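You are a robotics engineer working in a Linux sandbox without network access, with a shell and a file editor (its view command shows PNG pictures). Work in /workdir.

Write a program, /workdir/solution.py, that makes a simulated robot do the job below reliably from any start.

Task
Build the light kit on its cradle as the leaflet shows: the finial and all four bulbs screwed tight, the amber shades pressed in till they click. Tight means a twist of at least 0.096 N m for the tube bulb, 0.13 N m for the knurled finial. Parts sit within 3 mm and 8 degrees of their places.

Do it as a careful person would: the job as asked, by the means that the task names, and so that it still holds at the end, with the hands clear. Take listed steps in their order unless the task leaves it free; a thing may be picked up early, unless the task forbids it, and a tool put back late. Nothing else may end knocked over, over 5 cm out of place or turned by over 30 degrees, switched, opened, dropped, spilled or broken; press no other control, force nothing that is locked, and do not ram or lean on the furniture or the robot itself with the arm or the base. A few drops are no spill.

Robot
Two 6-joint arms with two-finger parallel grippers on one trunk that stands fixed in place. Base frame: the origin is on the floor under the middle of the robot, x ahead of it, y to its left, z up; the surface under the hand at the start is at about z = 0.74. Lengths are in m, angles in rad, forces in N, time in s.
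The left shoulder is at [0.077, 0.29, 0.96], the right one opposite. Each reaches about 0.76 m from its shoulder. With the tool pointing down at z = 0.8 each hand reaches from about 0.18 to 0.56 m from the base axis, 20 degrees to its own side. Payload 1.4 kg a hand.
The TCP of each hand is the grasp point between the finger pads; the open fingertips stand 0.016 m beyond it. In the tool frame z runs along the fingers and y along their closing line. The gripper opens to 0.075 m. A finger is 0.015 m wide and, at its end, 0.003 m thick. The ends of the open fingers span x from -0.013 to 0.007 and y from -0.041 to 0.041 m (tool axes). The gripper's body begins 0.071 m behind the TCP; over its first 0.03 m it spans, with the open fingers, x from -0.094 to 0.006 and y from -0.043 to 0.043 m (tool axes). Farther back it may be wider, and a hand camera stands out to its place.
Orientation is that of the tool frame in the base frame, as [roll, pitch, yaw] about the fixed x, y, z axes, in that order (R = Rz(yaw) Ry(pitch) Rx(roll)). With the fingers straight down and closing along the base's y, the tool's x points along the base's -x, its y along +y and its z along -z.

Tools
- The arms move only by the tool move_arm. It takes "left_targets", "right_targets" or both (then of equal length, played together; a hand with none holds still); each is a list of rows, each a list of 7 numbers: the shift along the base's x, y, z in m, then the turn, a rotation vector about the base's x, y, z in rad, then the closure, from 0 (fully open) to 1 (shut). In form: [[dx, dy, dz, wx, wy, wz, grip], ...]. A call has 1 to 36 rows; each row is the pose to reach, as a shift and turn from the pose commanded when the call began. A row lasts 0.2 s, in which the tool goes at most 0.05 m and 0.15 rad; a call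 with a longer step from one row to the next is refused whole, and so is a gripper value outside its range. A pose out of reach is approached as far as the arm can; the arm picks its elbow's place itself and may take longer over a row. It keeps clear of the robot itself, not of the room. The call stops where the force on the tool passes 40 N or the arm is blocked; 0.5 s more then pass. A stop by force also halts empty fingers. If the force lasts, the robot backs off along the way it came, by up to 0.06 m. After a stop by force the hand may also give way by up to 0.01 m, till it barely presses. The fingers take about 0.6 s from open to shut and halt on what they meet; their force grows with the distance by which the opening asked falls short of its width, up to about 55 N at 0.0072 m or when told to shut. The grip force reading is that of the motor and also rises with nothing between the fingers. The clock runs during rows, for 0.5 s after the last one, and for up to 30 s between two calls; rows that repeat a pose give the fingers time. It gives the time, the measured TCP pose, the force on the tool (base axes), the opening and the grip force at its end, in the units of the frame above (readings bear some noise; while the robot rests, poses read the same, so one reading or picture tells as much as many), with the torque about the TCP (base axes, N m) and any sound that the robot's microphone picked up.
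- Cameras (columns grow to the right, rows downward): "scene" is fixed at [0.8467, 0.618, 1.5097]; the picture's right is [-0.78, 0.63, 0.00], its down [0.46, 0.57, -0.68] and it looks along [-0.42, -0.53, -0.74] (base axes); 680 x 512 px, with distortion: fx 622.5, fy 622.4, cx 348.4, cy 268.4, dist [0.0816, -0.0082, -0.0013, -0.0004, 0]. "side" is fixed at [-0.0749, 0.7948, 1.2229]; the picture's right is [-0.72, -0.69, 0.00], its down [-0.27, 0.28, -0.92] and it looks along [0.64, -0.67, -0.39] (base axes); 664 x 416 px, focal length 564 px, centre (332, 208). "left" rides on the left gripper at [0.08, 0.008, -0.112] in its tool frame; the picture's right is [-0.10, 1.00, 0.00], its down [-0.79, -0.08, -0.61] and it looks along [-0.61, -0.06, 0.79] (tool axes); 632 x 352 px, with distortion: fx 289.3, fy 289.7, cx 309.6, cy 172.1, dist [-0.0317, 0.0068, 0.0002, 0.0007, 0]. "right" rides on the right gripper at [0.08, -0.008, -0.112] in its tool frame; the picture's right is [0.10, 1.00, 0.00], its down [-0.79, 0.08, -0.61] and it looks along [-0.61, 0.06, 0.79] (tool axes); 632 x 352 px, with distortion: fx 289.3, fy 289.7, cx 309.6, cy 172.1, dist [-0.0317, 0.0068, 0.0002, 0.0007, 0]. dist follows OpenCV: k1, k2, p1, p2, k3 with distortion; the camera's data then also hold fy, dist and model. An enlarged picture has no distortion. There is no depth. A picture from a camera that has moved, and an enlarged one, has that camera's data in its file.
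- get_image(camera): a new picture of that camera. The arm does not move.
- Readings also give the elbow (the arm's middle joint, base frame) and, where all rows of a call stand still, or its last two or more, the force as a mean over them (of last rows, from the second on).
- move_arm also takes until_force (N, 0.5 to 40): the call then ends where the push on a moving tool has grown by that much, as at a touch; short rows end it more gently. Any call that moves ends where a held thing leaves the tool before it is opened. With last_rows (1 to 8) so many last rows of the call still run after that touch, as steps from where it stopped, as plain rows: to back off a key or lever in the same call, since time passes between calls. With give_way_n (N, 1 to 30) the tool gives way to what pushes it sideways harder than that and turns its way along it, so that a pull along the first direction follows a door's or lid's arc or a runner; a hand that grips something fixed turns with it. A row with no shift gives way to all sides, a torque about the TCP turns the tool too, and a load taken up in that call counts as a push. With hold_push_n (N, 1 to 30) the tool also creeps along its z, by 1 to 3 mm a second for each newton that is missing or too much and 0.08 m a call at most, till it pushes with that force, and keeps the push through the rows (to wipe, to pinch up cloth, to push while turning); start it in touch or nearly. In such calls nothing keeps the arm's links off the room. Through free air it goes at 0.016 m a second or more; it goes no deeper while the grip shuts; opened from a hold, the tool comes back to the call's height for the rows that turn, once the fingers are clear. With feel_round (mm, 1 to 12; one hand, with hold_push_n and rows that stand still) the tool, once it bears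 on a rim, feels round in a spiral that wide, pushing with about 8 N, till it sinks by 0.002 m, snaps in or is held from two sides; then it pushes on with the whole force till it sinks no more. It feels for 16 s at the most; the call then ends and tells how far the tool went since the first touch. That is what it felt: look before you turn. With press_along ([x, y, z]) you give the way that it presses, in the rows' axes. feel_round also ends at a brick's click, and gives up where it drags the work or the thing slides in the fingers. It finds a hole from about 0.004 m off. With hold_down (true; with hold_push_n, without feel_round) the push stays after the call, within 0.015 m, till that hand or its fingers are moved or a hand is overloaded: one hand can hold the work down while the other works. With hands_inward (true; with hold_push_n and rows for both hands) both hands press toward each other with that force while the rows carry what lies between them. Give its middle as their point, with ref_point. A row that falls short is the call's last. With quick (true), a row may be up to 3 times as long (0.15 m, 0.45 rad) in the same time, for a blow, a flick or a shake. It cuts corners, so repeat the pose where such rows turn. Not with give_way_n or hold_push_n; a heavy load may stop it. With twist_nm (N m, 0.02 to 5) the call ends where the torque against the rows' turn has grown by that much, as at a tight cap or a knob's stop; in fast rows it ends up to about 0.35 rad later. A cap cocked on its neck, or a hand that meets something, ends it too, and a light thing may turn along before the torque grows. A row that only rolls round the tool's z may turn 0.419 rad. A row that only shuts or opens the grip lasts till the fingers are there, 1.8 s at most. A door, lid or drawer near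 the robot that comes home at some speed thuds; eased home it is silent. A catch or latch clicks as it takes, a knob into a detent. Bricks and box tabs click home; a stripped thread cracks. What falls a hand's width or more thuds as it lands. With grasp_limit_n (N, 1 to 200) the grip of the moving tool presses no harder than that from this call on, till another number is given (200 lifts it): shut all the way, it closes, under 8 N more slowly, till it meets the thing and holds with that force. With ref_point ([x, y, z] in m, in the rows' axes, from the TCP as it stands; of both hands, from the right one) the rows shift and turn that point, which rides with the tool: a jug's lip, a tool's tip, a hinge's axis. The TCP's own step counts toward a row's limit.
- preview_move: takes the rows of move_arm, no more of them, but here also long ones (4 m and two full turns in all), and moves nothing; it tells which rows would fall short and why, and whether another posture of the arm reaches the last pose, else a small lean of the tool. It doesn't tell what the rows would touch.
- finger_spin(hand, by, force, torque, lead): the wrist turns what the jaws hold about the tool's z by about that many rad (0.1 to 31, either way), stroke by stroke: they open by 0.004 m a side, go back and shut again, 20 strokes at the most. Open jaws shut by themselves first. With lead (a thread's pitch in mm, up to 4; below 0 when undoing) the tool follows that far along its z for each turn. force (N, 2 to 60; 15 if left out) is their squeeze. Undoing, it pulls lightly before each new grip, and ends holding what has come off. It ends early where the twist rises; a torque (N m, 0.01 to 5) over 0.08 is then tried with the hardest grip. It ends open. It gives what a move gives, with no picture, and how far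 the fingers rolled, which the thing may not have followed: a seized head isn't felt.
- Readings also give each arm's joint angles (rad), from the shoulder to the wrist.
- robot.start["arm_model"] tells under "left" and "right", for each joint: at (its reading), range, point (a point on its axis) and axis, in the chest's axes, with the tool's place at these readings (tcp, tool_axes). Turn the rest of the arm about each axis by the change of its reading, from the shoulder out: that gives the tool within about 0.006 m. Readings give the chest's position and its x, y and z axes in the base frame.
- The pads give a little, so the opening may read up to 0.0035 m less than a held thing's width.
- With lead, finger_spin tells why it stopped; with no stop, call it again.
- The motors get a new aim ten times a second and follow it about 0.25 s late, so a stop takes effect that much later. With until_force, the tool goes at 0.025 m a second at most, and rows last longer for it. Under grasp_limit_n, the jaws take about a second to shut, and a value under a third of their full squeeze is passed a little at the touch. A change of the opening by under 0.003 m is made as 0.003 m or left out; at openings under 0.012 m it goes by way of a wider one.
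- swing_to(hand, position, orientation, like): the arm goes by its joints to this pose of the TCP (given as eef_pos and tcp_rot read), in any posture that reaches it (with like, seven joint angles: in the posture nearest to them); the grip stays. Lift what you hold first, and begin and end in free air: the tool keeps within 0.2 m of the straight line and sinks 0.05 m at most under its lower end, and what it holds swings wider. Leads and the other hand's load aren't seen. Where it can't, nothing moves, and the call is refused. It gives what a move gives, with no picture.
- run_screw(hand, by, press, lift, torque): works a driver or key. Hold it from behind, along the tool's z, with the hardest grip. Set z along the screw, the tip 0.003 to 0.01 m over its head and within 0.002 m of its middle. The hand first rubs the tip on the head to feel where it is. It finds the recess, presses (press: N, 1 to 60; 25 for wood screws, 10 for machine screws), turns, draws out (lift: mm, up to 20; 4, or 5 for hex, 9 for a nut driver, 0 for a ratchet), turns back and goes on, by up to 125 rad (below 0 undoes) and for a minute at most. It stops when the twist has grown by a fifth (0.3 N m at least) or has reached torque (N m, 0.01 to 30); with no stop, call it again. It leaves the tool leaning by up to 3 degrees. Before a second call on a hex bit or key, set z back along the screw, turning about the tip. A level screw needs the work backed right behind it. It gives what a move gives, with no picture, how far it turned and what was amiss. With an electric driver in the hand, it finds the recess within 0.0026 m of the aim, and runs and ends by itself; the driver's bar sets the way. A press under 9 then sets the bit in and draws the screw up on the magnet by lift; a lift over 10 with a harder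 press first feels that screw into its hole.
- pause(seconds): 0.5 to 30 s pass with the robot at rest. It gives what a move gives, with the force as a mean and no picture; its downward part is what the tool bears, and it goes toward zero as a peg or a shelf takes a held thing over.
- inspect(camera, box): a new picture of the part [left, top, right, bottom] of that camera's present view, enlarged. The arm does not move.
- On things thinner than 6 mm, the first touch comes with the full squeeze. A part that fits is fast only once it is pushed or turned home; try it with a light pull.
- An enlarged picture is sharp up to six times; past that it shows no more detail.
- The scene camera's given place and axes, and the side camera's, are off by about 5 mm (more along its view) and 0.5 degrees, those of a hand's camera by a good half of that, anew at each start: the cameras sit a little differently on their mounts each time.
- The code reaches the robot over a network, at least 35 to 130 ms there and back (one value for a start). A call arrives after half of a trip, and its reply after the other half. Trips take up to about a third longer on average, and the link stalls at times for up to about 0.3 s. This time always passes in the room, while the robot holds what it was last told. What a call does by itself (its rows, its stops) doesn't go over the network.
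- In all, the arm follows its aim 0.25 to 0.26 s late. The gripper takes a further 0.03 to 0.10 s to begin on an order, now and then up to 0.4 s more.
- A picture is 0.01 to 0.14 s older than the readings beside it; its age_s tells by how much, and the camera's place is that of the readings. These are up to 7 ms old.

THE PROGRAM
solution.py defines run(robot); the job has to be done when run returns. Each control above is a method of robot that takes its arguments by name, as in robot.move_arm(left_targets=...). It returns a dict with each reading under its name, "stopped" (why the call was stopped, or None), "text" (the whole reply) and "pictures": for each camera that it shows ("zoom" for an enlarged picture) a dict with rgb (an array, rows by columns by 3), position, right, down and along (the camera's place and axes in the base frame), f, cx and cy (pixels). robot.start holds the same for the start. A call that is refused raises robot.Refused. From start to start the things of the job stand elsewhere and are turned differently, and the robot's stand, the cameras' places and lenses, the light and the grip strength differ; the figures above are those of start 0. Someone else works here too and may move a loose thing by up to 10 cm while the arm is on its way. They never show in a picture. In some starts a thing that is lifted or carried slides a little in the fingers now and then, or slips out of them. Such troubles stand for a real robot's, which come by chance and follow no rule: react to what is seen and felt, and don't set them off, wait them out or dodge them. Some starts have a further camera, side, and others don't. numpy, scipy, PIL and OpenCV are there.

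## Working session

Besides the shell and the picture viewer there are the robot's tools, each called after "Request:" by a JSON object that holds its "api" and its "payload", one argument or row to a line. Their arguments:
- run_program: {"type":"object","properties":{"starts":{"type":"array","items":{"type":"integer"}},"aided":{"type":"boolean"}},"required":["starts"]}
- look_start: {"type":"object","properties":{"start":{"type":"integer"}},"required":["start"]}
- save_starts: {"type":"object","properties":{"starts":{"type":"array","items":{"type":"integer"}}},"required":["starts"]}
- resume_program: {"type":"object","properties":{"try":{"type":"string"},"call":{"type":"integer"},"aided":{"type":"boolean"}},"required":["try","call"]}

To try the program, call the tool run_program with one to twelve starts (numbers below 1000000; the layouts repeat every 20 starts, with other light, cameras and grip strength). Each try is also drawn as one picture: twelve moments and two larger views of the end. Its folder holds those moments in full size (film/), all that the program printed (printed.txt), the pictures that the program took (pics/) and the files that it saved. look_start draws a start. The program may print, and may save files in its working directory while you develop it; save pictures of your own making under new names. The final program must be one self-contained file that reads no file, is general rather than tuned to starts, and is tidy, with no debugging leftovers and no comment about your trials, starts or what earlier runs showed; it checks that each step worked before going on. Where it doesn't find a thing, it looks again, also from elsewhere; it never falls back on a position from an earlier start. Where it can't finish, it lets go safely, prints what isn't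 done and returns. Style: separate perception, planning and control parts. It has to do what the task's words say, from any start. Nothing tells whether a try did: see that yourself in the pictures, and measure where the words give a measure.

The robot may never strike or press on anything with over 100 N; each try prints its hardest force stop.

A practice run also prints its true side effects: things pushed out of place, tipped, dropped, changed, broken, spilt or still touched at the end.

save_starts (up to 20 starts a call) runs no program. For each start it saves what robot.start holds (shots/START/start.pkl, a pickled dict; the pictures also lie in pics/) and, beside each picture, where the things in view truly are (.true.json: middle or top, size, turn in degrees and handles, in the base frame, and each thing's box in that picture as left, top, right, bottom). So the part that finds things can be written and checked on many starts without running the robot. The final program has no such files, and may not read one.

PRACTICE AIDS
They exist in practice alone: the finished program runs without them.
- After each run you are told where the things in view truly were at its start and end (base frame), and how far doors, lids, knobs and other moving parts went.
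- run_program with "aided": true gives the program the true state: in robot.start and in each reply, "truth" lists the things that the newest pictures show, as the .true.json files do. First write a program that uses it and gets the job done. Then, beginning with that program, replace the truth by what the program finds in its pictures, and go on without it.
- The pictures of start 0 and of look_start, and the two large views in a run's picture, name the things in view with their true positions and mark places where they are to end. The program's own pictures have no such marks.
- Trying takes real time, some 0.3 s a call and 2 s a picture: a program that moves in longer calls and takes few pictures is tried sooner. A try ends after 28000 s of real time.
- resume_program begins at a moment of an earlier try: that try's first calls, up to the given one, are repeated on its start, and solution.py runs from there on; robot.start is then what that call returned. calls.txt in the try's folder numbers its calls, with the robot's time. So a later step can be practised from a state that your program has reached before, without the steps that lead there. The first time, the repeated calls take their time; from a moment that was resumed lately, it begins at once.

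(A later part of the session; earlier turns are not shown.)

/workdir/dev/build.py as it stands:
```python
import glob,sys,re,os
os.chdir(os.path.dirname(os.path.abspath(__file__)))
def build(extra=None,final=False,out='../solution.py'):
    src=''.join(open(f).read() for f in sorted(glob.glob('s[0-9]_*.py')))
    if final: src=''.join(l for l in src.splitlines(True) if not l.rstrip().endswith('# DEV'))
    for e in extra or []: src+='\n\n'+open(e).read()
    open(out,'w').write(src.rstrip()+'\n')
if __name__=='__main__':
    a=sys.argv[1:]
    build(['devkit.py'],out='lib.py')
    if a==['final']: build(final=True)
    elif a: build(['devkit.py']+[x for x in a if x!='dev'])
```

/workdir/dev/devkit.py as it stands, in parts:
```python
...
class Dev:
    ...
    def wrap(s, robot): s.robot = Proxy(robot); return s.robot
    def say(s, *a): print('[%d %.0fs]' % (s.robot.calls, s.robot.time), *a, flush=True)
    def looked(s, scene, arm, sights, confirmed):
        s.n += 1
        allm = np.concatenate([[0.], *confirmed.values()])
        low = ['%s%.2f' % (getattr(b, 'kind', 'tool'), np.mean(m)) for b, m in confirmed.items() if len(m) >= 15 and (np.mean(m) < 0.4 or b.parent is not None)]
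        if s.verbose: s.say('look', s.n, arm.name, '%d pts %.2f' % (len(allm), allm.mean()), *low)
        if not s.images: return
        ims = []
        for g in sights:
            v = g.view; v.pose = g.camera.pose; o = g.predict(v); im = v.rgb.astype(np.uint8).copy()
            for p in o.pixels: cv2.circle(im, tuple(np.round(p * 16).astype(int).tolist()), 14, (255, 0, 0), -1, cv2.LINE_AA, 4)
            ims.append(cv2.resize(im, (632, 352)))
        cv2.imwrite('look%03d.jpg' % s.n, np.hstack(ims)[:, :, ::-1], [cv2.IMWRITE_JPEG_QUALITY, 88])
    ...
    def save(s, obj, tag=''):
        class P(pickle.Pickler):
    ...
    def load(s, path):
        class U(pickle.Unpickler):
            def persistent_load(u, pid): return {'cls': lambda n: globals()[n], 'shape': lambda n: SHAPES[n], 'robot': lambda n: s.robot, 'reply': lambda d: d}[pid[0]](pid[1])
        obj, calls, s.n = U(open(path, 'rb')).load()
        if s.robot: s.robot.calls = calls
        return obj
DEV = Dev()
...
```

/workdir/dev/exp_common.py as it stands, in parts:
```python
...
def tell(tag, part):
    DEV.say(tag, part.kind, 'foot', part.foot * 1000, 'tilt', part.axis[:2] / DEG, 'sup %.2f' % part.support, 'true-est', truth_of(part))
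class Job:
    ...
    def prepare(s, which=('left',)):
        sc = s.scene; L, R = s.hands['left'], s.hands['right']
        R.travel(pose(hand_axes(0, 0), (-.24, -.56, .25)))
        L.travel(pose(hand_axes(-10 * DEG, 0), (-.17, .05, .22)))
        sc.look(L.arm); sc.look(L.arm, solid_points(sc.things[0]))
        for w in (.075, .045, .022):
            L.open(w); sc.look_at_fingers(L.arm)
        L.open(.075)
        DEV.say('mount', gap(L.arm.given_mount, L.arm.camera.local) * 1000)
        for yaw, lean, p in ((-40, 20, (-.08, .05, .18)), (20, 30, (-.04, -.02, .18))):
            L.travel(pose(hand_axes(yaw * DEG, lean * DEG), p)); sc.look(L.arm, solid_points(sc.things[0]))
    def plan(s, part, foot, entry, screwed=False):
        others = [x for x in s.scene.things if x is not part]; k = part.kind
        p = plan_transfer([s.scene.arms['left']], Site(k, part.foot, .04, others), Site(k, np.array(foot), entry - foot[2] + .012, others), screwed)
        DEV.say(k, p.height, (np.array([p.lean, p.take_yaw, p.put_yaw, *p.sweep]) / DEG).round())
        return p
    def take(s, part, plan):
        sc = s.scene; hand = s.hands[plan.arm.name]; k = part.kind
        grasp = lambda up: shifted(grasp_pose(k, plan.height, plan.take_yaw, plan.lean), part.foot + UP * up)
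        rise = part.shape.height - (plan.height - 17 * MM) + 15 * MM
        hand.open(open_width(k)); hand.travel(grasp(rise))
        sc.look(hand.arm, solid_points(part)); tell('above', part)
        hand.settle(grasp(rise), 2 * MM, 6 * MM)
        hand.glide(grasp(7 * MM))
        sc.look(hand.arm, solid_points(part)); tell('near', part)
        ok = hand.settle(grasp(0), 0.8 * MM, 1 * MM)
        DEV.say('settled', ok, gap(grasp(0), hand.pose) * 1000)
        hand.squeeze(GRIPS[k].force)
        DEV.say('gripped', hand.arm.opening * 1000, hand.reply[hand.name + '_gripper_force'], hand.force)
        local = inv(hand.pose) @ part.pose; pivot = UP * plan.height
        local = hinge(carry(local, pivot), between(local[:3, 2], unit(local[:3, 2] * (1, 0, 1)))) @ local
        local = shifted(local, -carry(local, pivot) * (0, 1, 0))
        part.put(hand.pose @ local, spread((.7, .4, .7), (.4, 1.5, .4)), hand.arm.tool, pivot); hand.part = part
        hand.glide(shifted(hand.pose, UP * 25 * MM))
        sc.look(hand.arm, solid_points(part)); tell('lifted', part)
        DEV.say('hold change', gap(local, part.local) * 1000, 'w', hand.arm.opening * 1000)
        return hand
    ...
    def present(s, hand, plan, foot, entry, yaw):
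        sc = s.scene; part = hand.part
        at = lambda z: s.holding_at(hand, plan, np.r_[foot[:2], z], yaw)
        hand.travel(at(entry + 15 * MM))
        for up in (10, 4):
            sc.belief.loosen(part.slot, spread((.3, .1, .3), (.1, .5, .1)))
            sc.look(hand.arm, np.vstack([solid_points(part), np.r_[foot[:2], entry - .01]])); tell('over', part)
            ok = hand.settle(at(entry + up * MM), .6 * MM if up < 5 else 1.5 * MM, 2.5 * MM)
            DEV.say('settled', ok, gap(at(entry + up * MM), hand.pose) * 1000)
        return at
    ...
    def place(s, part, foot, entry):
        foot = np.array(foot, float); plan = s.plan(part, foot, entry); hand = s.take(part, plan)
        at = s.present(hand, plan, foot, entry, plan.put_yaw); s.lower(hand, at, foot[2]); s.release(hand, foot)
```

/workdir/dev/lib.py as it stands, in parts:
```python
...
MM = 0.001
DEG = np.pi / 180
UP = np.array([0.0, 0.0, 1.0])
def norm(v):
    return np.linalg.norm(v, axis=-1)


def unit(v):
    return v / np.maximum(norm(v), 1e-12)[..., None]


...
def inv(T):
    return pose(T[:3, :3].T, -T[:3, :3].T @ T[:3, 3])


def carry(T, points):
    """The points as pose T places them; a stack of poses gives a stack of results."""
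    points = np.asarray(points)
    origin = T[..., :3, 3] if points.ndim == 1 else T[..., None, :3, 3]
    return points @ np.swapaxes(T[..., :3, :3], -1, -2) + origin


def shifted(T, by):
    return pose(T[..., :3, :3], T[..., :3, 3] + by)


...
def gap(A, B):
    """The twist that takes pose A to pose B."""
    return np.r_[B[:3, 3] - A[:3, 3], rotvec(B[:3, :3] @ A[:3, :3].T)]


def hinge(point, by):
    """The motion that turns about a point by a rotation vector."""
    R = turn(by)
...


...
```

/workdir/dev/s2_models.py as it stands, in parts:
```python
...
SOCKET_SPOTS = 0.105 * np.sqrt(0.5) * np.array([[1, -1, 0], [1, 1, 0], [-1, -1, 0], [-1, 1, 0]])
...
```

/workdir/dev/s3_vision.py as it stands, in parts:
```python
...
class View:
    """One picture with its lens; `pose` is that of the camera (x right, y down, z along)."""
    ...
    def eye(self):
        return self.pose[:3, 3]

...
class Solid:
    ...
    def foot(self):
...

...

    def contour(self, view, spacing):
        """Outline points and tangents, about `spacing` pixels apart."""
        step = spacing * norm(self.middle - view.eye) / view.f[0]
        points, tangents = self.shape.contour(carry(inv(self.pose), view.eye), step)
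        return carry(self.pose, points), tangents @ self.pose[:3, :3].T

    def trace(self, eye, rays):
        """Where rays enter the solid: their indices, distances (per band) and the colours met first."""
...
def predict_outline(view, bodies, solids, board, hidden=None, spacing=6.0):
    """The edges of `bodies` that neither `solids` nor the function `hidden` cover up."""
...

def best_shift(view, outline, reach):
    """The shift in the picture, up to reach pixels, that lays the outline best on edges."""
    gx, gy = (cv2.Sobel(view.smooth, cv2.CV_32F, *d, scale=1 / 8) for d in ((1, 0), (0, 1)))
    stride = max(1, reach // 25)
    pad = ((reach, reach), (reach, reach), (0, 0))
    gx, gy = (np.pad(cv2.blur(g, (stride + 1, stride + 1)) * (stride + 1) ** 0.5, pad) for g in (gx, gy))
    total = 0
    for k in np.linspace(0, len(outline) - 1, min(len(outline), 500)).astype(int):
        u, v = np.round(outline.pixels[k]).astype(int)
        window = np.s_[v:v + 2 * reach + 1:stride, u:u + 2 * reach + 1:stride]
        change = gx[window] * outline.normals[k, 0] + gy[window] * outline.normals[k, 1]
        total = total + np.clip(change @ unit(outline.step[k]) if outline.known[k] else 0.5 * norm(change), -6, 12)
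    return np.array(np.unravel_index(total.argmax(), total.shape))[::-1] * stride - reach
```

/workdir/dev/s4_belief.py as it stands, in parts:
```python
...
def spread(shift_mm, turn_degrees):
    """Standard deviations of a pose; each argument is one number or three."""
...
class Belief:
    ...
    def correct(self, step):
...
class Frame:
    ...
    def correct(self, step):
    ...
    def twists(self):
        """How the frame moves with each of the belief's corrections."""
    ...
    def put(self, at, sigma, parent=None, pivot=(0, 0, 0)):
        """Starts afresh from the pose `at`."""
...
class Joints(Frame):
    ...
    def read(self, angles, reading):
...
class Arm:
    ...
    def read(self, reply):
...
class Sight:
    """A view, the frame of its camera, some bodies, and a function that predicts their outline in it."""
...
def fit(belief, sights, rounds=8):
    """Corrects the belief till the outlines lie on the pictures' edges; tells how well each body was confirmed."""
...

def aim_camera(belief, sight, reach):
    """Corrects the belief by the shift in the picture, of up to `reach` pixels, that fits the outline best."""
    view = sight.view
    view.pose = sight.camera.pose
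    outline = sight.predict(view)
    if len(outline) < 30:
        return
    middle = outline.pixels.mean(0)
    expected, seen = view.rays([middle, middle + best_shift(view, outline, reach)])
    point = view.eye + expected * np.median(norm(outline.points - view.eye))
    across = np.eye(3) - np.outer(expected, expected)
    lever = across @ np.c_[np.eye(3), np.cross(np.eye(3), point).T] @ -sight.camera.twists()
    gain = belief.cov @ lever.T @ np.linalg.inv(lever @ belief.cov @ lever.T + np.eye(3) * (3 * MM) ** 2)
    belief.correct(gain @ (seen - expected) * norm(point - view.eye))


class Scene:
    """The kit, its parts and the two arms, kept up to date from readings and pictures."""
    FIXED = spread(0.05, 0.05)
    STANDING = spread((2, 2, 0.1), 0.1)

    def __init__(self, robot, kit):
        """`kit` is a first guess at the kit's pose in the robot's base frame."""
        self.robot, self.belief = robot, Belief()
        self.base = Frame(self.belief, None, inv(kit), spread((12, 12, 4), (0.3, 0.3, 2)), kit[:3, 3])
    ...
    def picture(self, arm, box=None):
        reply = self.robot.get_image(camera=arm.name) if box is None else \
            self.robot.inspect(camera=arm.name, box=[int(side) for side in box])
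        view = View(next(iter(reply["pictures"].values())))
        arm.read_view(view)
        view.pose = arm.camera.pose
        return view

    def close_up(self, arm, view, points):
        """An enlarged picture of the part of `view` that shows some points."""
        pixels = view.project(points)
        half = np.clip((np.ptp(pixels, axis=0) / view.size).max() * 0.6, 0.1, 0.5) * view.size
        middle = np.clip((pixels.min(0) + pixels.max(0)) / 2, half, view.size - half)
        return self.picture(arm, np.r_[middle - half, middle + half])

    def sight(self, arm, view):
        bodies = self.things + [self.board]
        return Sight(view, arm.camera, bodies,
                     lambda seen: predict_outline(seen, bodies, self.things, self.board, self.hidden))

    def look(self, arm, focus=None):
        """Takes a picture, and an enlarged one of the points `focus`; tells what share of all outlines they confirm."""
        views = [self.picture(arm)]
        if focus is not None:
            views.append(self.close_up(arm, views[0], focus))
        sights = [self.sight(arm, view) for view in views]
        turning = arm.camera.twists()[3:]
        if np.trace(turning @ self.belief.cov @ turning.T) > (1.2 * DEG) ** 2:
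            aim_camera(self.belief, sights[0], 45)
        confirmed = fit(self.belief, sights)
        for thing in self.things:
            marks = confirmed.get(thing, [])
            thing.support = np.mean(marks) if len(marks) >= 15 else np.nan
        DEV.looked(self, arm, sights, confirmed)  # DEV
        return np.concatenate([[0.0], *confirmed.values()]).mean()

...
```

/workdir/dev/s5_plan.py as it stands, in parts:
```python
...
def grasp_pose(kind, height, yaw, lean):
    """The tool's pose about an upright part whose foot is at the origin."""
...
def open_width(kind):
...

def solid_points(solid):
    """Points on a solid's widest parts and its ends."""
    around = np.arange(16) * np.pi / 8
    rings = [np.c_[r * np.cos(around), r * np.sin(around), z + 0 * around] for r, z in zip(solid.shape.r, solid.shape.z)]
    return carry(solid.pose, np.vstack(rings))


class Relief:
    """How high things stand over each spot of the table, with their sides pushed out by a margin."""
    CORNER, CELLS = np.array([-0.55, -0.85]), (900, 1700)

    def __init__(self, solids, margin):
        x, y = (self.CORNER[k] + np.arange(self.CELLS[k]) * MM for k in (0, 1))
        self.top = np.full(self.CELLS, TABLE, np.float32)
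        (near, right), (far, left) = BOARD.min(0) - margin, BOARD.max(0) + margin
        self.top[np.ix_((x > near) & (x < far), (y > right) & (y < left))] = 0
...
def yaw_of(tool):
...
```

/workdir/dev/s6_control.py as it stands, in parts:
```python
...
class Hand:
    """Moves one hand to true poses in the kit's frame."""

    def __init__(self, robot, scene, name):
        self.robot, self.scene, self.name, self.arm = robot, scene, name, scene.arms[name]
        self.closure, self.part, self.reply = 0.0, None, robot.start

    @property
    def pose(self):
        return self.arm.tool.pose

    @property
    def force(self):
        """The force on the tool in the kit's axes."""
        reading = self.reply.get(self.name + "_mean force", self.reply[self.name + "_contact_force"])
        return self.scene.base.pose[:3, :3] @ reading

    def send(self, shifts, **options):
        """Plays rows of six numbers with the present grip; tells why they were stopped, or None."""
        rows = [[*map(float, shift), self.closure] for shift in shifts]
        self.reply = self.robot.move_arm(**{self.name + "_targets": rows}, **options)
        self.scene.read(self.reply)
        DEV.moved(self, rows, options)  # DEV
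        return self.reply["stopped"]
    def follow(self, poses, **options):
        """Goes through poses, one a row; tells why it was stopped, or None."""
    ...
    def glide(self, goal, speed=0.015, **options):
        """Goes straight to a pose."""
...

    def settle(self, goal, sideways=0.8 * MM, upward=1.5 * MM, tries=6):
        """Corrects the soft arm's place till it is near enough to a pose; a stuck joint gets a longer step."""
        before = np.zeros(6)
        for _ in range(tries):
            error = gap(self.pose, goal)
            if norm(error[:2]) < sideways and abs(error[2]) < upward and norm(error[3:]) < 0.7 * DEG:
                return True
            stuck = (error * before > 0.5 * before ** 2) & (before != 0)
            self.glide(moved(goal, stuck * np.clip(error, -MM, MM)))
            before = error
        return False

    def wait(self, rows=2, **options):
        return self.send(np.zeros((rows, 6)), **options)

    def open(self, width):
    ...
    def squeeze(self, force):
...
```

```bash
cd /workdir && grep -v "true-est\|checkpoint" runs/008_start0/printed.txt | cut -c1-130 | head -48; grep "stroke fin\|free fin\|on fin" runs/008_start0/printed.txt | cut -c1-110; python3 - <<'E'
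import cv2,numpy as np
ims=[cv2.imread(f'/workdir/runs/008_start0/look{n:03d}.jpg')[:,632:] for n in (27,28,29,31,33,37)]
cv2.imwrite('/workdir/tmp/a.png',np.vstack([np.hstack(ims[:2]),np.hstack(ims[2:4]),np.hstack(ims[4:])]))
E
```

```text
[118 106s] l 1 rows [ -2.39  -6.2  120.79] F [-2.4  1.8 -1.1] T [-0.03 -0.03  0.03] w 21.1 g 16 
[120 106s] look 26 left 934 pts 0.64 cap0.14 finial0.37
[121 108s] l 1 rows [ -2.03  -6.13 118.85] F [-1.4 -0.2 -0.5] T [ 0.01  0.01 -0.04] w 21.1 g 16 
[121 108s] True
[122 110s] l 1 rows [  0.43  -2.66 112.91] F [3.3 0.3 0.8] T [-0.01  0.2   0.  ] w 20.7 g 17 {'until_force': 4} stopped in row 1 (
[123 110s] l 1 rows [  0.01  -3.85 112.83] F [ 3.4 -0.2  1.3] T [0.05 0.17 0.01] w 20.7 g 17 
[124 111s] l 1 rows [ -0.49  -4.12 112.49] F [1.4 0.2 1.3] T [ 0.08 -0.05  0.02] w 20.7 g 16 
[126 111s] look 27 left 947 pts 0.62 cap0.17 neck0.35 finial0.01
[127 114s] l 9 rows [ -3.36  -4.83 112.36] F [1.4 1.5 1.6] T [-0.22 -0.11  0.01] w 20.7 g 17 {'twist_nm': 0.2}
[128 117s] l 9 rows [ -3.23   0.42 112.16] F [ 1.3 -1.1 -1. ] T [-0.04  0.09  0.05] w 20.7 g 17 {'twist_nm': 0.2}
[129 119s] l 9 rows [ -1.87   2.65 111.4 ] F [-0.4 -0.6 -0.4] T [0.03 0.13 0.02] w 20.7 g 17 {'twist_nm': 0.2}
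[131 119s] look 28 left 1127 pts 0.69 cap0.39 neck0.39 finial0.10
[132 121s] l 1 rows [ -0.1    4.24 111.59] F [-0.93 -0.22  0.6 ] T [ 0.04 -0.03 -0.02] w 20.7 g 17 
[133 122s] l 1 rows [ -3.09   5.16 109.92] F [-1.29  0.16 -0.04] T [ 0.    0.   -0.02] w 35.5 g 0 
[134 128s] l 24 rows [ -3.23  -1.87 109.85] F [-0.8   0.21 -0.  ] T [0.01 0.02 0.  ] w 35.5 g 0 
[136 128s] look 29 left 1042 pts 0.64 cap0.17 finial0.32
[137 129s] l 1 rows [ -0.32  -4.86 110.29] F [-2.48  0.85 -0.5 ] T [ 0.   -0.01  0.02] w 35.5 g 0 
[138 131s] l 1 rows [ -0.4   -5.06 109.69] F [ 0.58 -0.22  0.55] T [ 0.03  0.01 -0.04] w 20.7 g 17 {'grasp_limit_n': 20}
[139 132s] l 1 rows [ -0.13  -4.99 109.49] F [ 0.79 -0.32  3.3 ] T [ 0.   -0.04  0.  ] w 20.7 g 16 
[140 134s] l 9 rows [ -5.67  -2.9  109.32] F [-1.28  1.22  4.  ] T [-0.13 -0.1   0.03] w 20.7 g 16 {'twist_nm': 0.2}
[141 137s] l 9 rows [ -5.05   3.33 109.4 ] F [-0.7   0.21  2.5 ] T [0.03 0.07 0.03] w 20.7 g 16 {'twist_nm': 0.2}
[142 139s] l 9 rows [  0.35   5.06 108.44] F [-1.78  1.03  0.1 ] T [ 0.04 -0.03  0.04] w 20.7 g 17 {'twist_nm': 0.2}
[144 139s] look 30 left 1084 pts 0.68 neck0.24 finial0.13 holder0.20
[145 141s] l 1 rows [  0.79   6.13 108.87] F [-0.2 -0.1  0.5] T [-0.01 -0.14  0.03] w 20.7 g 16 
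[146 142s] l 1 rows [  0.76   5.34 106.29] F [-1.33  0.21  0.33] T [ 0.04  0.04 -0.02] w 35.9 g 0 
[147 148s] l 24 rows [ -0.23  -3.97 107.25] F [-2.27  1.26 -1.  ] T [-0.03 -0.01 -0.03] w 35.9 g 0 
[149 148s] look 31 left 1078 pts 0.58 cap0.23 neck0.39 finial0.14
[150 149s] l 1 rows [ -0.9   -5.17 105.36] F [-2.    0.15  0.1 ] T [-0.02 -0.03  0.03] w 35.9 g 0 
[151 150s] l 1 rows [ -1.09  -6.78 105.37] F [ 0.49 -0.51 -0.8 ] T [-0.01  0.01  0.02] w 35.9 g 0 
[152 151s] l 1 rows [ -1.96  -4.31 108.72] F [ 1.96 -1.45  0.2 ] T [-0.01 -0.05  0.01] w 35.9 g 0 
[153 153s] l 1 rows [  0.08  -4.51 110.03] F [ 0.51 -0.27 -0.13] T [ 0.03  0.01 -0.01] w 20.7 g 16 {'grasp_limit_n': 20}
[154 154s] l 1 rows [ -0.4   -4.79 109.23] F [-1.91 -0.25  2.2 ] T [0.  0.1 0. ] w 20.7 g 16 
[155 157s] l 9 rows [ -4.33  -0.99 109.25] F [ 1.76 -1.55  1.7 ] T [-0.04  0.09  0.03] w 20.7 g 16 {'twist_nm': 0.2}
[156 159s] l 9 rows [ -4.53   3.23 108.59] F [-1.67  1.15 -0.7 ] T [-0.05 -0.1   0.02] w 20.7 g 16 {'twist_nm': 0.2}
[157 161s] l 9 rows [ -0.85   5.29 108.13] F [-2.58  0.87  0.  ] T [ 0.03 -0.04  0.01] w 20.7 g 16 {'twist_nm': 0.2}
[159 161s] look 32 left 1112 pts 0.67 neck0.23 finial0.04
[160 163s] l 1 rows [ -0.     5.27 108.17] F [-2.02  0.42 -0.22] T [ 0.09 -0.09  0.03] w 20.7 g 16 
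[161 164s] l 1 rows [  1.02   4.78 107.68] F [-1.48  0.39 -0.21] T [ 0.   -0.01  0.03] w 35.9 g 0 
[162 170s] l 24 rows [ -0.89  -3.32 105.38] F [ 2.36 -1.28  0.5 ] T [0.   0.   0.02] w 35.9 g 0 
[164 170s] look 33 left 1073 pts 0.61 cap0.24 neck0.28 finial0.18
[165 172s] l 1 rows [ -0.76  -3.34 104.81] F [-1.19  0.34  0.3 ] T [0.05 0.03 0.01] w 35.9 g 0 
[166 173s] l 1 rows [ -0.15  -5.19 105.52] F [-1.04  1.64 -0.3 ] T [-0.02  0.    0.  ] w 35.9 g 0 
[167 173s] l 1 rows [ -3.29  -4.46 101.62] F [ 1.88 -0.47  0.2 ] T [-0.01  0.   -0.03] w 35.9 g 0 
[168 174s] l 1 rows [ -3.47  -4.43 101.56] F [-2.66  1.   -1.  ] T [-0.02  0.02  0.01] w 35.9 g 0 
[169 175s] l 1 rows [  2.14  -7.13 109.74] F [ 2.25 -1.49  0.4 ] T [ 0.    0.05 -0.01] w 35.9 g 0 
[170 176s] l 1 rows [ -1.23  -5.56 106.55] F [ 1.22 -2.15  0.2 ] T [ 0.   -0.02  0.03] w 35.9 g 0 
[171 178s] l 1 rows [ -1.41  -5.21 107.51] F [-0.47  0.22  0.21] T [ 0.02 -0.11 -0.03] w 20.7 g 17 {'grasp_limit_n': 20}
[172 179s] l 1 rows [ -0.67  -5.81 107.49] F [-0.62 -0.58  0.7 ] T [ 0.   -0.07 -0.01] w 20.7 g 16 
[126 111s] on finial foot [ 1.25  3.45 94.73] tilt [-0.57 -0.78] sup 0.01 true-est None
[131 119s] stroke finial foot [-1.19 -3.78 93.47] tilt [-0.64 -0.87] sup 0.10 true-est None
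[136 128s] free finial foot [ 0.2  -0.14 91.92] tilt [ 0.07 -0.09] sup 0.32 true-est None
[144 139s] stroke finial foot [ 0.31  0.1  91.29] tilt [ 0.82 -0.5 ] sup 0.13 true-est None
[149 148s] free finial foot [ 0.01 -0.   88.56] tilt [0. 0.] sup 0.14 true-est None
[159 161s] stroke finial foot [ 0.76 -0.48 86.91] tilt [ 0.5  -0.59] sup 0.04 true-est None
[164 170s] free finial foot [-0.02  0.01 86.13] tilt [-0.    0.01] sup 0.18 true-est None
[177 186s] stroke finial foot [-0.06  0.93 85.78] tilt [ 0.4  -0.55] sup 0.02 true-est None
[182 194s] free finial foot [ 0.05 -0.   84.13] tilt [ 0.03 -0.  ] sup 0.07 true-est None
[191 207s] stroke finial foot [ 0.86 -0.66 82.59] tilt [ 0.74 -0.8 ] sup 0.03 true-est None
[196 215s] free finial foot [-0.   -0.   83.34] tilt [0. 0.] sup 0.12 true-est None
```

View /workdir/tmp/a.png

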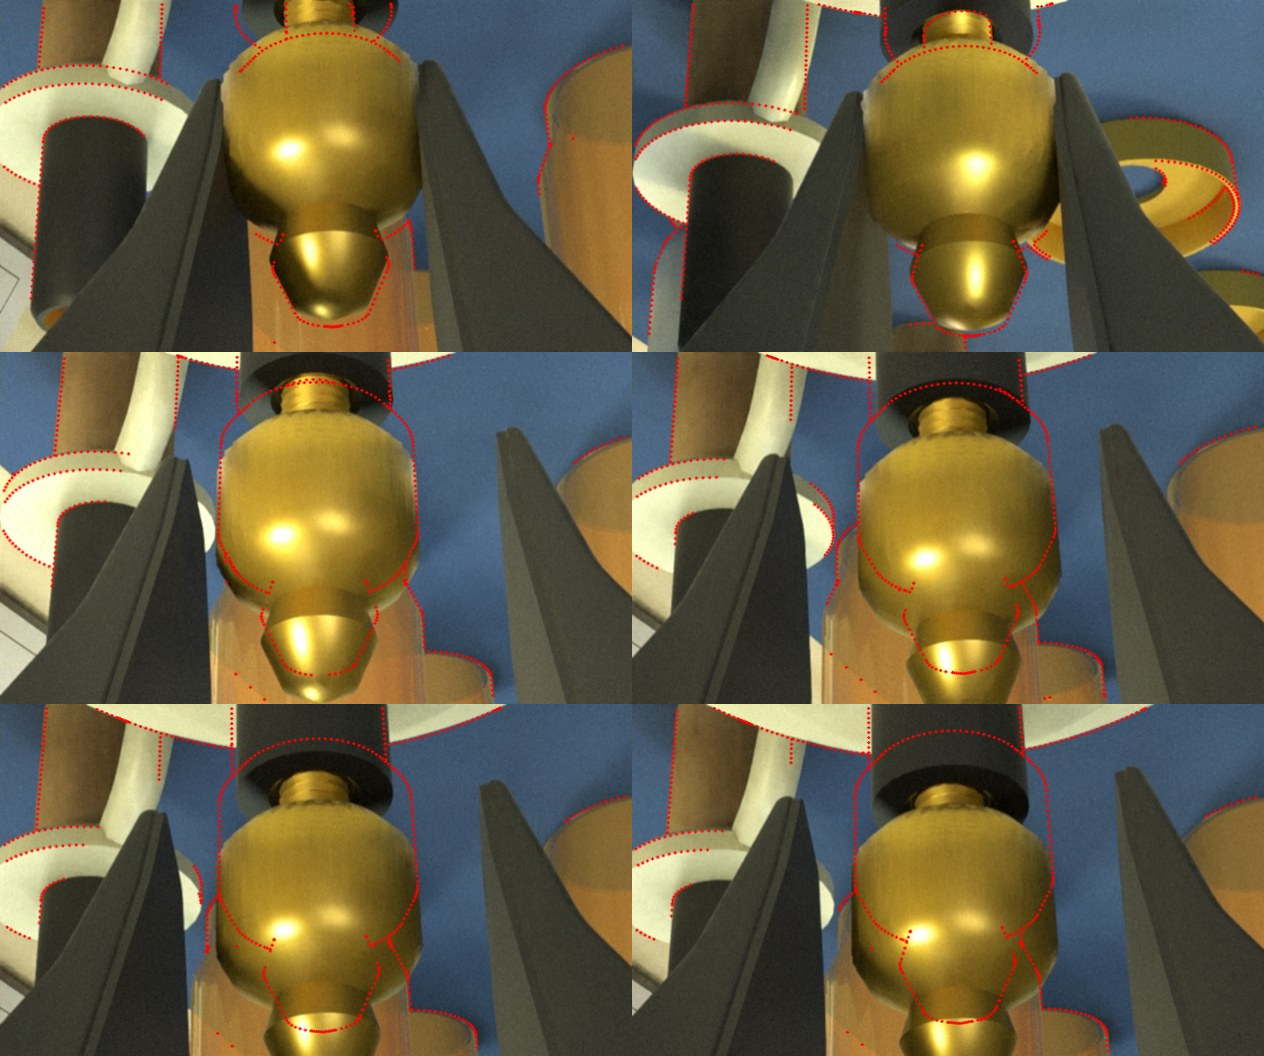

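```bash
cd /workdir
python3 - <<'E'
s=open('dev/s3_vision.py').read()
a=s.index('def best_shift')
s=s[:a]+'''def best_shift(view, outline, doubt):
    """The shift in the picture that lays the outline best on edges; `doubt` is the shift's covariance in pixels."""
    gx, gy = (cv2.Sobel(view.smooth, cv2.CV_32F, *d, scale=1 / 8) for d in ((1, 0), (0, 1)))
    reach = int(min(3 * np.sqrt(doubt.diagonal().max()) + 2, 0.25 * view.size[0]))
    stride = max(1, reach // 25)
    pad = ((reach, reach), (reach, reach), (0, 0))
    gx, gy = (np.pad(cv2.blur(g, (stride + 1, stride + 1)) * (stride + 1) ** 0.5, pad) for g in (gx, gy))
    total = 0
    for k in np.linspace(0, len(outline) - 1, min(len(outline), 500)).astype(int):
        u, v = np.round(outline.pixels[k]).astype(int)
        window = np.s_[v:v + 2 * reach + 1:stride, u:u + 2 * reach + 1:stride]
        change = gx[window] * outline.normals[k, 0] + gy[window] * outline.normals[k, 1]
        total = total + np.clip(change @ unit(outline.step[k]) if outline.known[k] else 0.5 * norm(change), -4, 8)
    shifts = np.stack(np.meshgrid(*[np.arange(-reach, reach + 1, stride)] * 2), -1).reshape(-1, 2)
    unlikely = ((shifts @ np.linalg.inv(doubt + np.eye(2) * stride ** 2)) * shifts).sum(1)
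    return shifts[np.argmax(total.ravel() * np.exp(-unlikely / 30))]
'''
open('dev/s3_vision.py','w').write(s)
s=open('dev/s4_belief.py').read()
a=s.index('def aim_camera'); b=s.index('class Scene')
s=s[:a]+'''def snap(belief, sight):
    """Where the outline's place in the picture is too uncertain for `fit`, moves it as a whole onto the best edges.

    The sight's first body stands for all of them.
    """
    view = sight.view
    view.pose = sight.camera.pose
    outline = sight.predict(view)
    if len(outline) < 15:
        return
    point = outline.points[norm(outline.pixels - outline.pixels.mean(0)).argmin()]
    pull = view.pull(np.array([point, point]), np.eye(2))
    lever = np.c_[pull, np.cross(point, pull)] @ (sight.bodies[0].twists() - sight.camera.twists())
    doubt = lever @ belief.cov @ lever.T
    if np.trace(doubt) > 3 ** 2:
        belief.correct(belief.cov @ lever.T @ np.linalg.solve(doubt + np.eye(2), best_shift(view, outline, doubt)))


'''+s[b:]
a=s.index('    def sight(self'); b=s.index('        confirmed = fit(self.belief, sights)\n        for thing')
s=s[:a]+'''    def sight(self, arm, view, bodies):
        return Sight(view, arm.camera, bodies,
                     lambda seen: predict_outline(seen, bodies, self.things, self.board, self.hidden))

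    def look(self, arm, part=None):
        """Takes a picture, and an enlarged one of a part; tells what share of all outlines they confirm."""
        views = [self.picture(arm)]
        snap(self.belief, self.sight(arm, views[0], [self.board] + self.things))
        if part is not None:
            snap(self.belief, self.sight(arm, views[0], [part]))
            views.append(self.close_up(arm, views[0], solid_points(part)))
        sights = [self.sight(arm, view, [self.board] + self.things) for view in views]
'''+s[b:]
s=s.replace('''        view = View(next(iter(reply["pictures"].values())))
''','''        view = View(next(iter(reply["pictures"].values())))
        view.call = self.robot.calls  # DEV
''').replace(".max() * 0.6, 0.1, 0.5)",".max() * 0.7, 0.1, 0.5)")
open('dev/s4_belief.py','w').write(s)
s=open('dev/s5_plan.py').read()
a=s.index('def solid_points'); b=s.index('class Relief')
s=s[:a]+s[b:]
open('dev/s5_plan.py','w').write(s)
s=open('dev/s3_vision.py').read()
s=s.replace('''    def contour(self, view, spacing):
        """Outline points and tangents''','''    @property
    def points(self):
        """Points on the rings of its profile."""
        around = np.arange(16) * np.pi / 8
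        return carry(self.pose, np.vstack([np.c_[r * np.cos(around), r * np.sin(around), z + 0 * around]
                                           for r, z in zip(self.shape.r, self.shape.z)]))

    def contour(self, view, spacing):
        """Outline points and tangents''')
open('dev/s3_vision.py','w').write(s)
import re
for f in ('dev/s4_belief.py','dev/s6_control.py'):
    s=open(f).read(); s=re.sub(r'solid_points\(([\w.]+)\)',r'\1.points',s); open(f,'w').write(s)
s=open('dev/s6_control.py').read()
a=s.index('    def settle'); b=s.index('    def wait')
s=s[:a]+'''    def settle(self, goal, sideways=1.5 * MM, upward=2 * MM, tries=6):
        """Corrects the soft arm's place till it is near enough to a pose."""
        for _ in range(tries):
            error = gap(self.pose, goal)
            if norm(error[:2]) < sideways and abs(error[2]) < upward and norm(error[3:]) < 1 * DEG:
                return True
            self.glide(goal)
        return False

'''+s[b:]
open('dev/s6_control.py','w').write(s)
s=open('dev/devkit.py').read()
s=s.replace("        if not s.images: return\n","""        with open('looks.pkl', 'ab') as f:
            pickle.dump(dict(n=s.n, arm=arm.name, calls=[g.view.call for g in sights], cam=arm.camera.pose, board=scene.board.pose, things=[(t.kind, t.pose, t.parent is not None, t.support) for t in scene.things], hands=[(a.tool.pose, a.opening) for a in scene.arms.values()], fingers=len(sights[0].bodies) == 1), f)
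        if not s.images: return
""")
open('dev/devkit.py','w').write(s)
s=open('dev/exp_common.py').read()
s=s.replace("solid_points(sc.things[0])","sc.things[0]").replace("np.vstack([solid_points(part), np.r_[foot[:2], entry - .01]])","part").replace("solid_points(part)","part")
s=s.replace("ok = hand.settle(grasp(0), 0.8 * MM, 1 * MM)","ok = hand.settle(grasp(0), 1.5 * MM, 1.5 * MM)").replace("hand.settle(grasp(rise), 2 * MM, 6 * MM)","hand.settle(grasp(rise), 3 * MM, 6 * MM)")
s=s.replace("for up in (10, 4):","for up in (10, 5):").replace(".6 * MM if up < 5 else 1.5 * MM, 2.5 * MM",".9 * MM if up < 6 else 2 * MM, 3 * MM")
s=s.replace("        hand.glide(shifted(hand.pose, UP * 25 * MM))\n        sc.look(hand.arm, part); tell('lifted'","        hand.glide(shifted(hand.pose, UP * 30 * MM))\n        sc.look(hand.arm, part); tell('lifted'")
s+='''    def screw(s, hand, plan, foot, strokes, twist=.2, force=20, pitch=1 * MM):
        sc = s.scene; part = hand.part; a, b = plan.sweep[1], plan.sweep[0]; n = int((a - b) / .14) + 2
        z = part.foot[2]
        for stroke in range(strokes):
            ref = hand.pose; drop = pitch * (a - b) / 2 / np.pi
            poses = np.array([shifted(hinge(foot, -UP * f * (a - b)) @ ref, -UP * drop * f) for f in np.linspace(0, 1, n)[1:]])
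            stop = hand.follow(poses, twist_nm=twist); turned = yaw_of(ref) - yaw_of(hand.pose)
            DEV.say('stroke', stroke, 'turned', turned / DEG, 'F', hand.force, 'T', np.array(hand.reply[hand.name + '_ft_torque']), 'w', hand.arm.opening * 1000)
            if stop:
                for k in range(2): hand.wait(2); DEV.say('T', np.array(hand.reply[hand.name + '_ft_torque']))
            hand.open(open_width(part.kind)); hand.part = None
            z -= pitch * turned / 2 / np.pi
            part.put(pose(p=np.r_[foot[:2], z]), spread((.2, .2, 1.5), .3))
            g = lambda yaw: shifted(grasp_pose(part.kind, plan.height, yaw, plan.lean), np.r_[foot[:2], z])
            hand.follow(np.array([g(y) for y in np.linspace(yaw_of(hand.pose), a, n)[1:]]))
            sc.look(hand.arm, part); tell('free', part); z = part.foot[2]
            if stop: return True
            hand.settle(g(a), 1.5 * MM, 2 * MM)
            hand.squeeze(force); hand.part = part
            if stroke % 4 == 3: DEV.save(s, 'stroke')
'''
open('dev/exp_common.py','w').write(s)
E
cat > dev/exp1.py <<'E'
def run(robot):
    robot = DEV.wrap(robot); job = Job(robot); P = job.P; sc = job.scene; DEV.verbose = 0
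    job.prepare()
    if robot.start['left_eef_pos'][2] < 0.99:
        job.place(P['cap'][0], (0, 0, .052), .0975); job.place(P['neck'][0], (0, 0, .066), .0975); DEV.save(job, 'neck')
        part = P['finial'][0]; foot = np.array((0, 0, .088)); plan = job.plan(part, foot, .0975, True); hand = job.take(part, plan)
        at = job.present(hand, plan, foot, .0975, plan.sweep[1]); job.cur = plan
        hand.glide(at(.088), until_force=4); hand.glide(shifted(at(part.foot[2]), -UP * .003)); tell('down', part); DEV.save(job, 'finial on')
        job.screw(hand, plan, foot, 22)
    else:
        spot = SOCKET_SPOTS[0]
        job.place(P['cup'][1], spot + UP * .046, .0838); DEV.save(job, 'cup')
        job.place(P['sleeve'][0], spot + UP * .048, .0838); DEV.save(job, 'sleeve')
        part = P['bulb'][3]; foot = spot + UP * .0655; plan = job.plan(part, foot, .0838, True); hand = job.take(part, plan)
        at = job.present(hand, plan, foot, .0838, plan.sweep[1]); job.cur = plan; DEV.save(job, 'bulb over')
        hand.glide(at(.06), until_force=4); tell('down', part); hand.glide(shifted(at(part.foot[2]), -UP * .003)); tell('down', part); DEV.save(job, 'bulb on')
        job.screw(hand, plan, foot, 16, .15, 15, 2 * MM)
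    DEV.save(job, 'end')
E
python3 dev/build.py dev exp_common.py exp1.py; python3 -c "
import pickle
print([(s,pickle.load(open(f'/workdir/shots/{s}/start.pkl','rb'))['left_eef_pos'][2]) for s in range(20)])"
```

```text
[(0, 0.9878), (1, 0.9882), (2, 0.9896), (3, 0.9879), (4, 0.9866), (5, 0.9882), (6, 0.9867), (7, 1.0265), (8, 0.986), (9, 0.9882), (10, 1.0159), (11, 0.9876), (12, 0.9882), (13, 0.988), (14, 1.0308), (15, 0.9877), (16, 1.0248), (17, 0.9889), (18, 1.0283), (19, 0.9873)]
```

Request:
{"api": "run_program", "payload": {
  "starts": [0,7],
  "aided": true
}}

```text
start 0: the program ran to its end; ended at 299 s after 200 calls; force stops 0; side effects: none; picture: runs/009_start0/film.png
truly, at the start (base frame, m): shade cup middle [0.593, -0.02, 0.755], turned -90.0 degrees; socket sleeve middle [0.413, 0.47, 0.766], turned -90.0 degrees; shade cup middle [0.593, -0.11, 0.755], turned -90.0 degrees; socket sleeve middle [0.413, 0.412, 0.766], turned -90.0 degrees; shade cup middle [0.503, -0.02, 0.755], turned -90.0 degrees; socket sleeve middle [0.413, 0.354, 0.766], turned -90.0 degrees; shade cup middle [0.503, -0.11, 0.755], turned -90.0 degrees; socket sleeve middle [0.413, 0.296, 0.766], turned -90.0 degrees; center cap middle [0.383, 0.16, 0.756], turned -90.0 degrees; finial neck middle [0.383, 0.228, 0.76], turned -90.0 degrees; tube bulb middle [0.413, 0.035, 0.79], turned 90.0 degrees; amber shade middle [0.593, 0.43, 0.799], turned 90.0 degrees; tube bulb middle [0.413, -0.028, 0.79], turned 90.0 degrees; amber shade middle [0.593, 0.335, 0.799], turned 90.0 degrees; tube bulb middle [0.413, -0.091, 0.79], turned 90.0 degrees; amber shade middle [0.498, 0.43, 0.799], turned 90.0 degrees
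truly, at the end (base frame, m): shade cup middle [0.593, -0.02, 0.755], turned -90.0 degrees; socket sleeve middle [0.413, 0.47, 0.766], turned -90.0 degrees; shade cup middle [0.593, -0.11, 0.755], turned -90.0 degrees; socket sleeve middle [0.413, 0.412, 0.766], turned -90.0 degrees; shade cup middle [0.503, -0.02, 0.755], turned -90.0 degrees; socket sleeve middle [0.413, 0.354, 0.766], turned -90.0 degrees; shade cup middle [0.503, -0.11, 0.755], turned -90.0 degrees; socket sleeve middle [0.413, 0.296, 0.766], turned -90.0 degrees; center cap middle [0.522, 0.16, 0.808], turned -80.0 degrees; finial neck middle [0.522, 0.16, 0.826], turned -100.0 degrees; tube bulb middle [0.413, 0.035, 0.79], turned 90.0 degrees; amber shade middle [0.593, 0.43, 0.799], turned 90.0 degrees; tube bulb middle [0.413, -0.028, 0.79], turned 90.0 degrees; amber shade middle [0.593, 0.335, 0.799], turned 90.0 degrees; tube bulb middle [0.413, -0.091, 0.79], turned 90.0 degrees; amber shade middle [0.498, 0.43, 0.799], turned 90.0 degrees
t [ 0.    0.08 93.31] tilt [-0.12 -0.07] sup 0.59 true-est [  0.03  -1.06 -31.76]
[128 151s] checkpoint stroke
[129 156s] stroke 4 turned 175.03214792812756 F [-2.6   0.69 -1.1 ] T [0.01 0.   0.04] w 21.1
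[133 162s] free finial foot [ 0.    0.06 92.66] tilt [-0.03 -0.01] sup 0.64 true-est [  0.    -1.06 -31.11]
[136 171s] stroke 5 turned 175.19880490677687 F [ 0.9  0.8 -1.1] T [0.02 0.02 0.03] w 21.1
[140 177s] free finial foot [-0.    0.04 91.96] tilt [-0.04 -0.09] sup 0.63 true-est [  0.02  -1.02 -30.41]
[143 185s] stroke 6 turned 175.07350111578137 F [-4.1   0.39 -0.21] T [-0.05 -0.21 -0.01] w 21.5
[147 191s] free finial foot [-0.01  0.04 91.27] tilt [-0.05 -0.05] sup 0.68 true-est [  0.02  -1.03 -29.72]
[150 200s] stroke 7 turned 175.21347140942902 F [-0.5 -0.  -0.9] T [0.08 0.03 0.02] w 21.1
[154 206s] free finial foot [-0.03  0.08 90.77] tilt [-0.09  0.05] sup 0.66 true-est [  0.05  -1.09 -29.22]
[157 210s] checkpoint stroke
[158 215s] stroke 8 turned 174.7001250887442 F [ 0.4 -0.1 -0.6] T [-0.01  0.01  0.01] w 21.1
[162 221s] free finial foot [-0.02  0.1  90.15] tilt [-0.05 -0.06] sup 0.66 true-est [  0.03  -1.08 -28.6 ]
[166 230s] stroke 9 turned 174.84502855966565 F [-1.9  1.2  1.1] T [ 0.03 -0.05  0.03] w 21.1
[170 236s] free finial foot [ 0.    0.11 89.55] tilt [-0.07 -0.08] sup 0.64 true-est [  0.02  -1.09 -28.  ]
[172 244s] stroke 10 turned 175.16822875336544 F [-0.4 -0.5 -0.6] T [ 0.   -0.06  0.  ] w 21.1
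[176 250s] free finial foot [-0.01  0.1  88.81] tilt [-0.07 -0.07] sup 0.64 true-est [  0.03  -1.08 -27.26]
[178 258s] stroke 11 turned 175.1229566064367 F [ 0.9  1.2 -0.3] T [ 0.02 -0.07  0.02] w 21.1
[182 264s] free finial foot [ 0.02  0.12 88.14] tilt [-0.09 -0.09] sup 0.69 true-est [  0.01  -1.09 -26.59]
[187 270s] checkpoint stroke
[188 277s] stroke 12 turned 174.25513358278235 F [-2.6  0.7  0.1] T [ 0.06 -0.07  0.14] w 21.1
[192 283s] free finial foot [ 0.01  0.1  88.04] tilt [-0.08 -0.04] sup 0.64 true-est [  0.01  -1.09 -26.49]
[194 290s] l 22 rows [  6.6   -8.21 113.66] F [ 1.7  -0.51  0.9 ] T [-0.02 -0.01 -0.01] w 0.0 g 0 {'twist_nm': 0.2} stopped in row 15 (left hand): the held thing left the tool; the commanded pose is now the measured one
[194 290s] stroke 13 turned 115.57466992106654 F [ 1.7  -0.51  0.9 ] T [-0.02 -0.01 -0.01] w 0.0
[195 291s] T [ 0.03 -0.03  0.01]
[196 292s] T [-0.02  0.01 -0.02]
[200 299s] free finial foot [-0.11  0.12 88.09] tilt [0.01 0.  ] sup 0.68 true-est [ -0.9   -0.12 -26.54]
[200 299s] checkpoint end

start 7: the program ran to its end; ended at 224 s after 189 calls; force stops 0; side effects: none; picture: runs/009_start7/film.png
truly, at the start (base frame, m): shade cup middle [0.593, -0.02, 0.755], turned -90.0 degrees; socket sleeve middle [0.413, 0.47, 0.766], turned -90.0 degrees; shade cup middle [0.593, -0.11, 0.755], turned -90.0 degrees; socket sleeve middle [0.413, 0.412, 0.766], turned -90.0 degrees; shade cup middle [0.503, -0.02, 0.755], turned -90.0 degrees; socket sleeve middle [0.413, 0.354, 0.766], turned -90.0 degrees; shade cup middle [0.503, -0.11, 0.755], turned -90.0 degrees; socket sleeve middle [0.413, 0.296, 0.766], turned -90.0 degrees; center cap middle [0.383, 0.16, 0.756], turned -90.0 degrees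; finial neck middle [0.383, 0.228, 0.76], turned -90.0 degrees; tube bulb middle [0.413, 0.035, 0.79], turned 90.0 degrees; amber shade middle [0.593, 0.43, 0.799], turned 90.0 degrees; tube bulb middle [0.413, -0.028, 0.79], turned 90.0 degrees; amber shade middle [0.593, 0.335, 0.799], turned 90.0 degrees; tube bulb middle [0.413, -0.091, 0.79], turned 90.0 degrees; amber shade middle [0.498, 0.43, 0.799], turned 90.0 degrees
truly, at the end (base frame, m): shade cup middle [0.593, -0.02, 0.755], turned -90.0 degrees; socket sleeve middle [0.413, 0.47, 0.766], turned -90.0 degrees; shade cup middle [0.593, -0.11, 0.755], turned -90.0 degrees; socket sleeve middle [0.413, 0.412, 0.766], turned -90.0 degrees; shade cup middle [0.598, 0.085, 0.801], turned -105.0 degrees; socket sleeve middle [0.413, 0.354, 0.766], turned -90.0 degrees; shade cup middle [0.503, -0.11, 0.755], turned -90.0 degrees; socket sleeve middle [0.598, 0.085, 0.815], turned -106.0 degrees; center cap middle [0.383, 0.16, 0.756], turned -90.0 degrees; finial neck middle [0.383, 0.228, 0.76], turned -90.0 degrees; tube bulb middle [0.413, 0.035, 0.79], turned 90.0 degrees; amber shade middle [0.593, 0.43, 0.799], turned 90.0 degrees; tube bulb middle [0.413, -0.028, 0.79], turned 90.0 degrees; amber shade middle [0.593, 0.335, 0.799], turned 90.0 degrees; tube bulb middle [0.413, -0.091, 0.79], turned 90.0 degrees; amber shade middle [0.498, 0.43, 0.799], turned 90.0 degrees
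  1.1 -0.5] T [-0.04  0.21  0.02] w 31.099999999999998
[124 131s] free bulb foot [ 74.28 -74.29  74.3 ] tilt [0.06 0.05] sup 0.86 true-est [-184.31  -50.75  -71.5 ]
[126 135s] checkpoint stroke
[127 138s] stroke 4 turned 84.63213427896319 F [-2.9   0.6  -0.41] T [-0.09  0.08  0.05] w 31.099999999999998
[131 142s] free bulb foot [ 74.27 -74.3   73.72] tilt [0.02 0.01] sup 0.79 true-est [-184.28  -50.7   -70.92]
[134 148s] stroke 5 turned 84.84891712367514 F [-1.9  1.7  0.2] T [-0.08  0.01  0.05] w 31.099999999999998
[138 152s] free bulb foot [ 74.27 -74.29  73.14] tilt [0.03 0.06] sup 0.85 true-est [-184.29  -50.75  -70.34]
[141 158s] stroke 6 turned 84.40526770258846 F [0.8 0.1 0.1] T [-0.16  0.15  0.04] w 30.8
[145 162s] free bulb foot [ 74.25 -74.32  72.51] tilt [-0.02  0.01] sup 0.77 true-est [-184.24  -50.68  -69.71]
[148 168s] stroke 7 turned 84.5849860814438 F [ 1.1 -0.5 -1. ] T [-0.06  0.04  0.03] w 31.099999999999998
[152 172s] free bulb foot [ 74.25 -74.28  71.93] tilt [0.   0.08] sup 0.86 true-est [-184.25  -50.77  -69.13]
[154 175s] checkpoint stroke
[155 178s] stroke 8 turned 84.34274637062401 F [-1.1  0.4  0.2] T [-0.18  0.14  0.02] w 31.099999999999998
[159 182s] free bulb foot [ 74.27 -74.27  71.47] tilt [0.04 0.07] sup 0.84 true-est [-184.3   -50.78  -68.67]
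[162 188s] stroke 9 turned 85.09053684325353 F [-3.4   1.01  0.09] T [-0.05 -0.02  0.07] w 31.099999999999998
[166 192s] free bulb foot [ 74.26 -74.27  70.78] tilt [-0.    0.08] sup 0.83 true-est [-184.26  -50.78  -67.98]
[169 198s] stroke 10 turned 84.36508461144814 F [-2.6   0.51  0.29] T [-0.15  0.1   0.08] w 30.8
[173 202s] free bulb foot [ 74.29 -74.26  70.22] tilt [0.06 0.09] sup 0.87 true-est [-184.33  -50.8   -67.42]
[176 208s] stroke 11 turned 84.31653181501481 F [-1.2  0.5 -0.3] T [-0.15  0.31  0.04] w 31.099999999999998
[180 212s] free bulb foot [ 74.26 -74.29  69.65] tilt [0.01 0.06] sup 0.76 true-est [-184.27  -50.75  -66.85]
[182 215s] checkpoint stroke
[183 218s] l 11 rows [ 73.41 -75.56 116.78] F [ 0.39 -0.4   1.9 ] T [ 0.07 -0.03 -0.13] w 31.3 g 9 {'twist_nm': 0.15} stopped in row 9 (left hand): the torque grew by the amount asked; the commanded pose is now the measured one
[183 218s] stroke 12 turned 63.27227739950392 F [ 0.39 -0.4   1.9 ] T [ 0.07 -0.03 -0.13] w 31.3
[184 219s] T [ 0.04 -0.02 -0.1 ]
[185 220s] T [-0.02 -0.02 -0.06]
[189 223s] free bulb foot [ 74.27 -74.33  68.95] tilt [ 0.03 -0.01] sup 0.81 true-est [-184.28  -50.66  -66.15]
[189 223s] checkpoint end
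```

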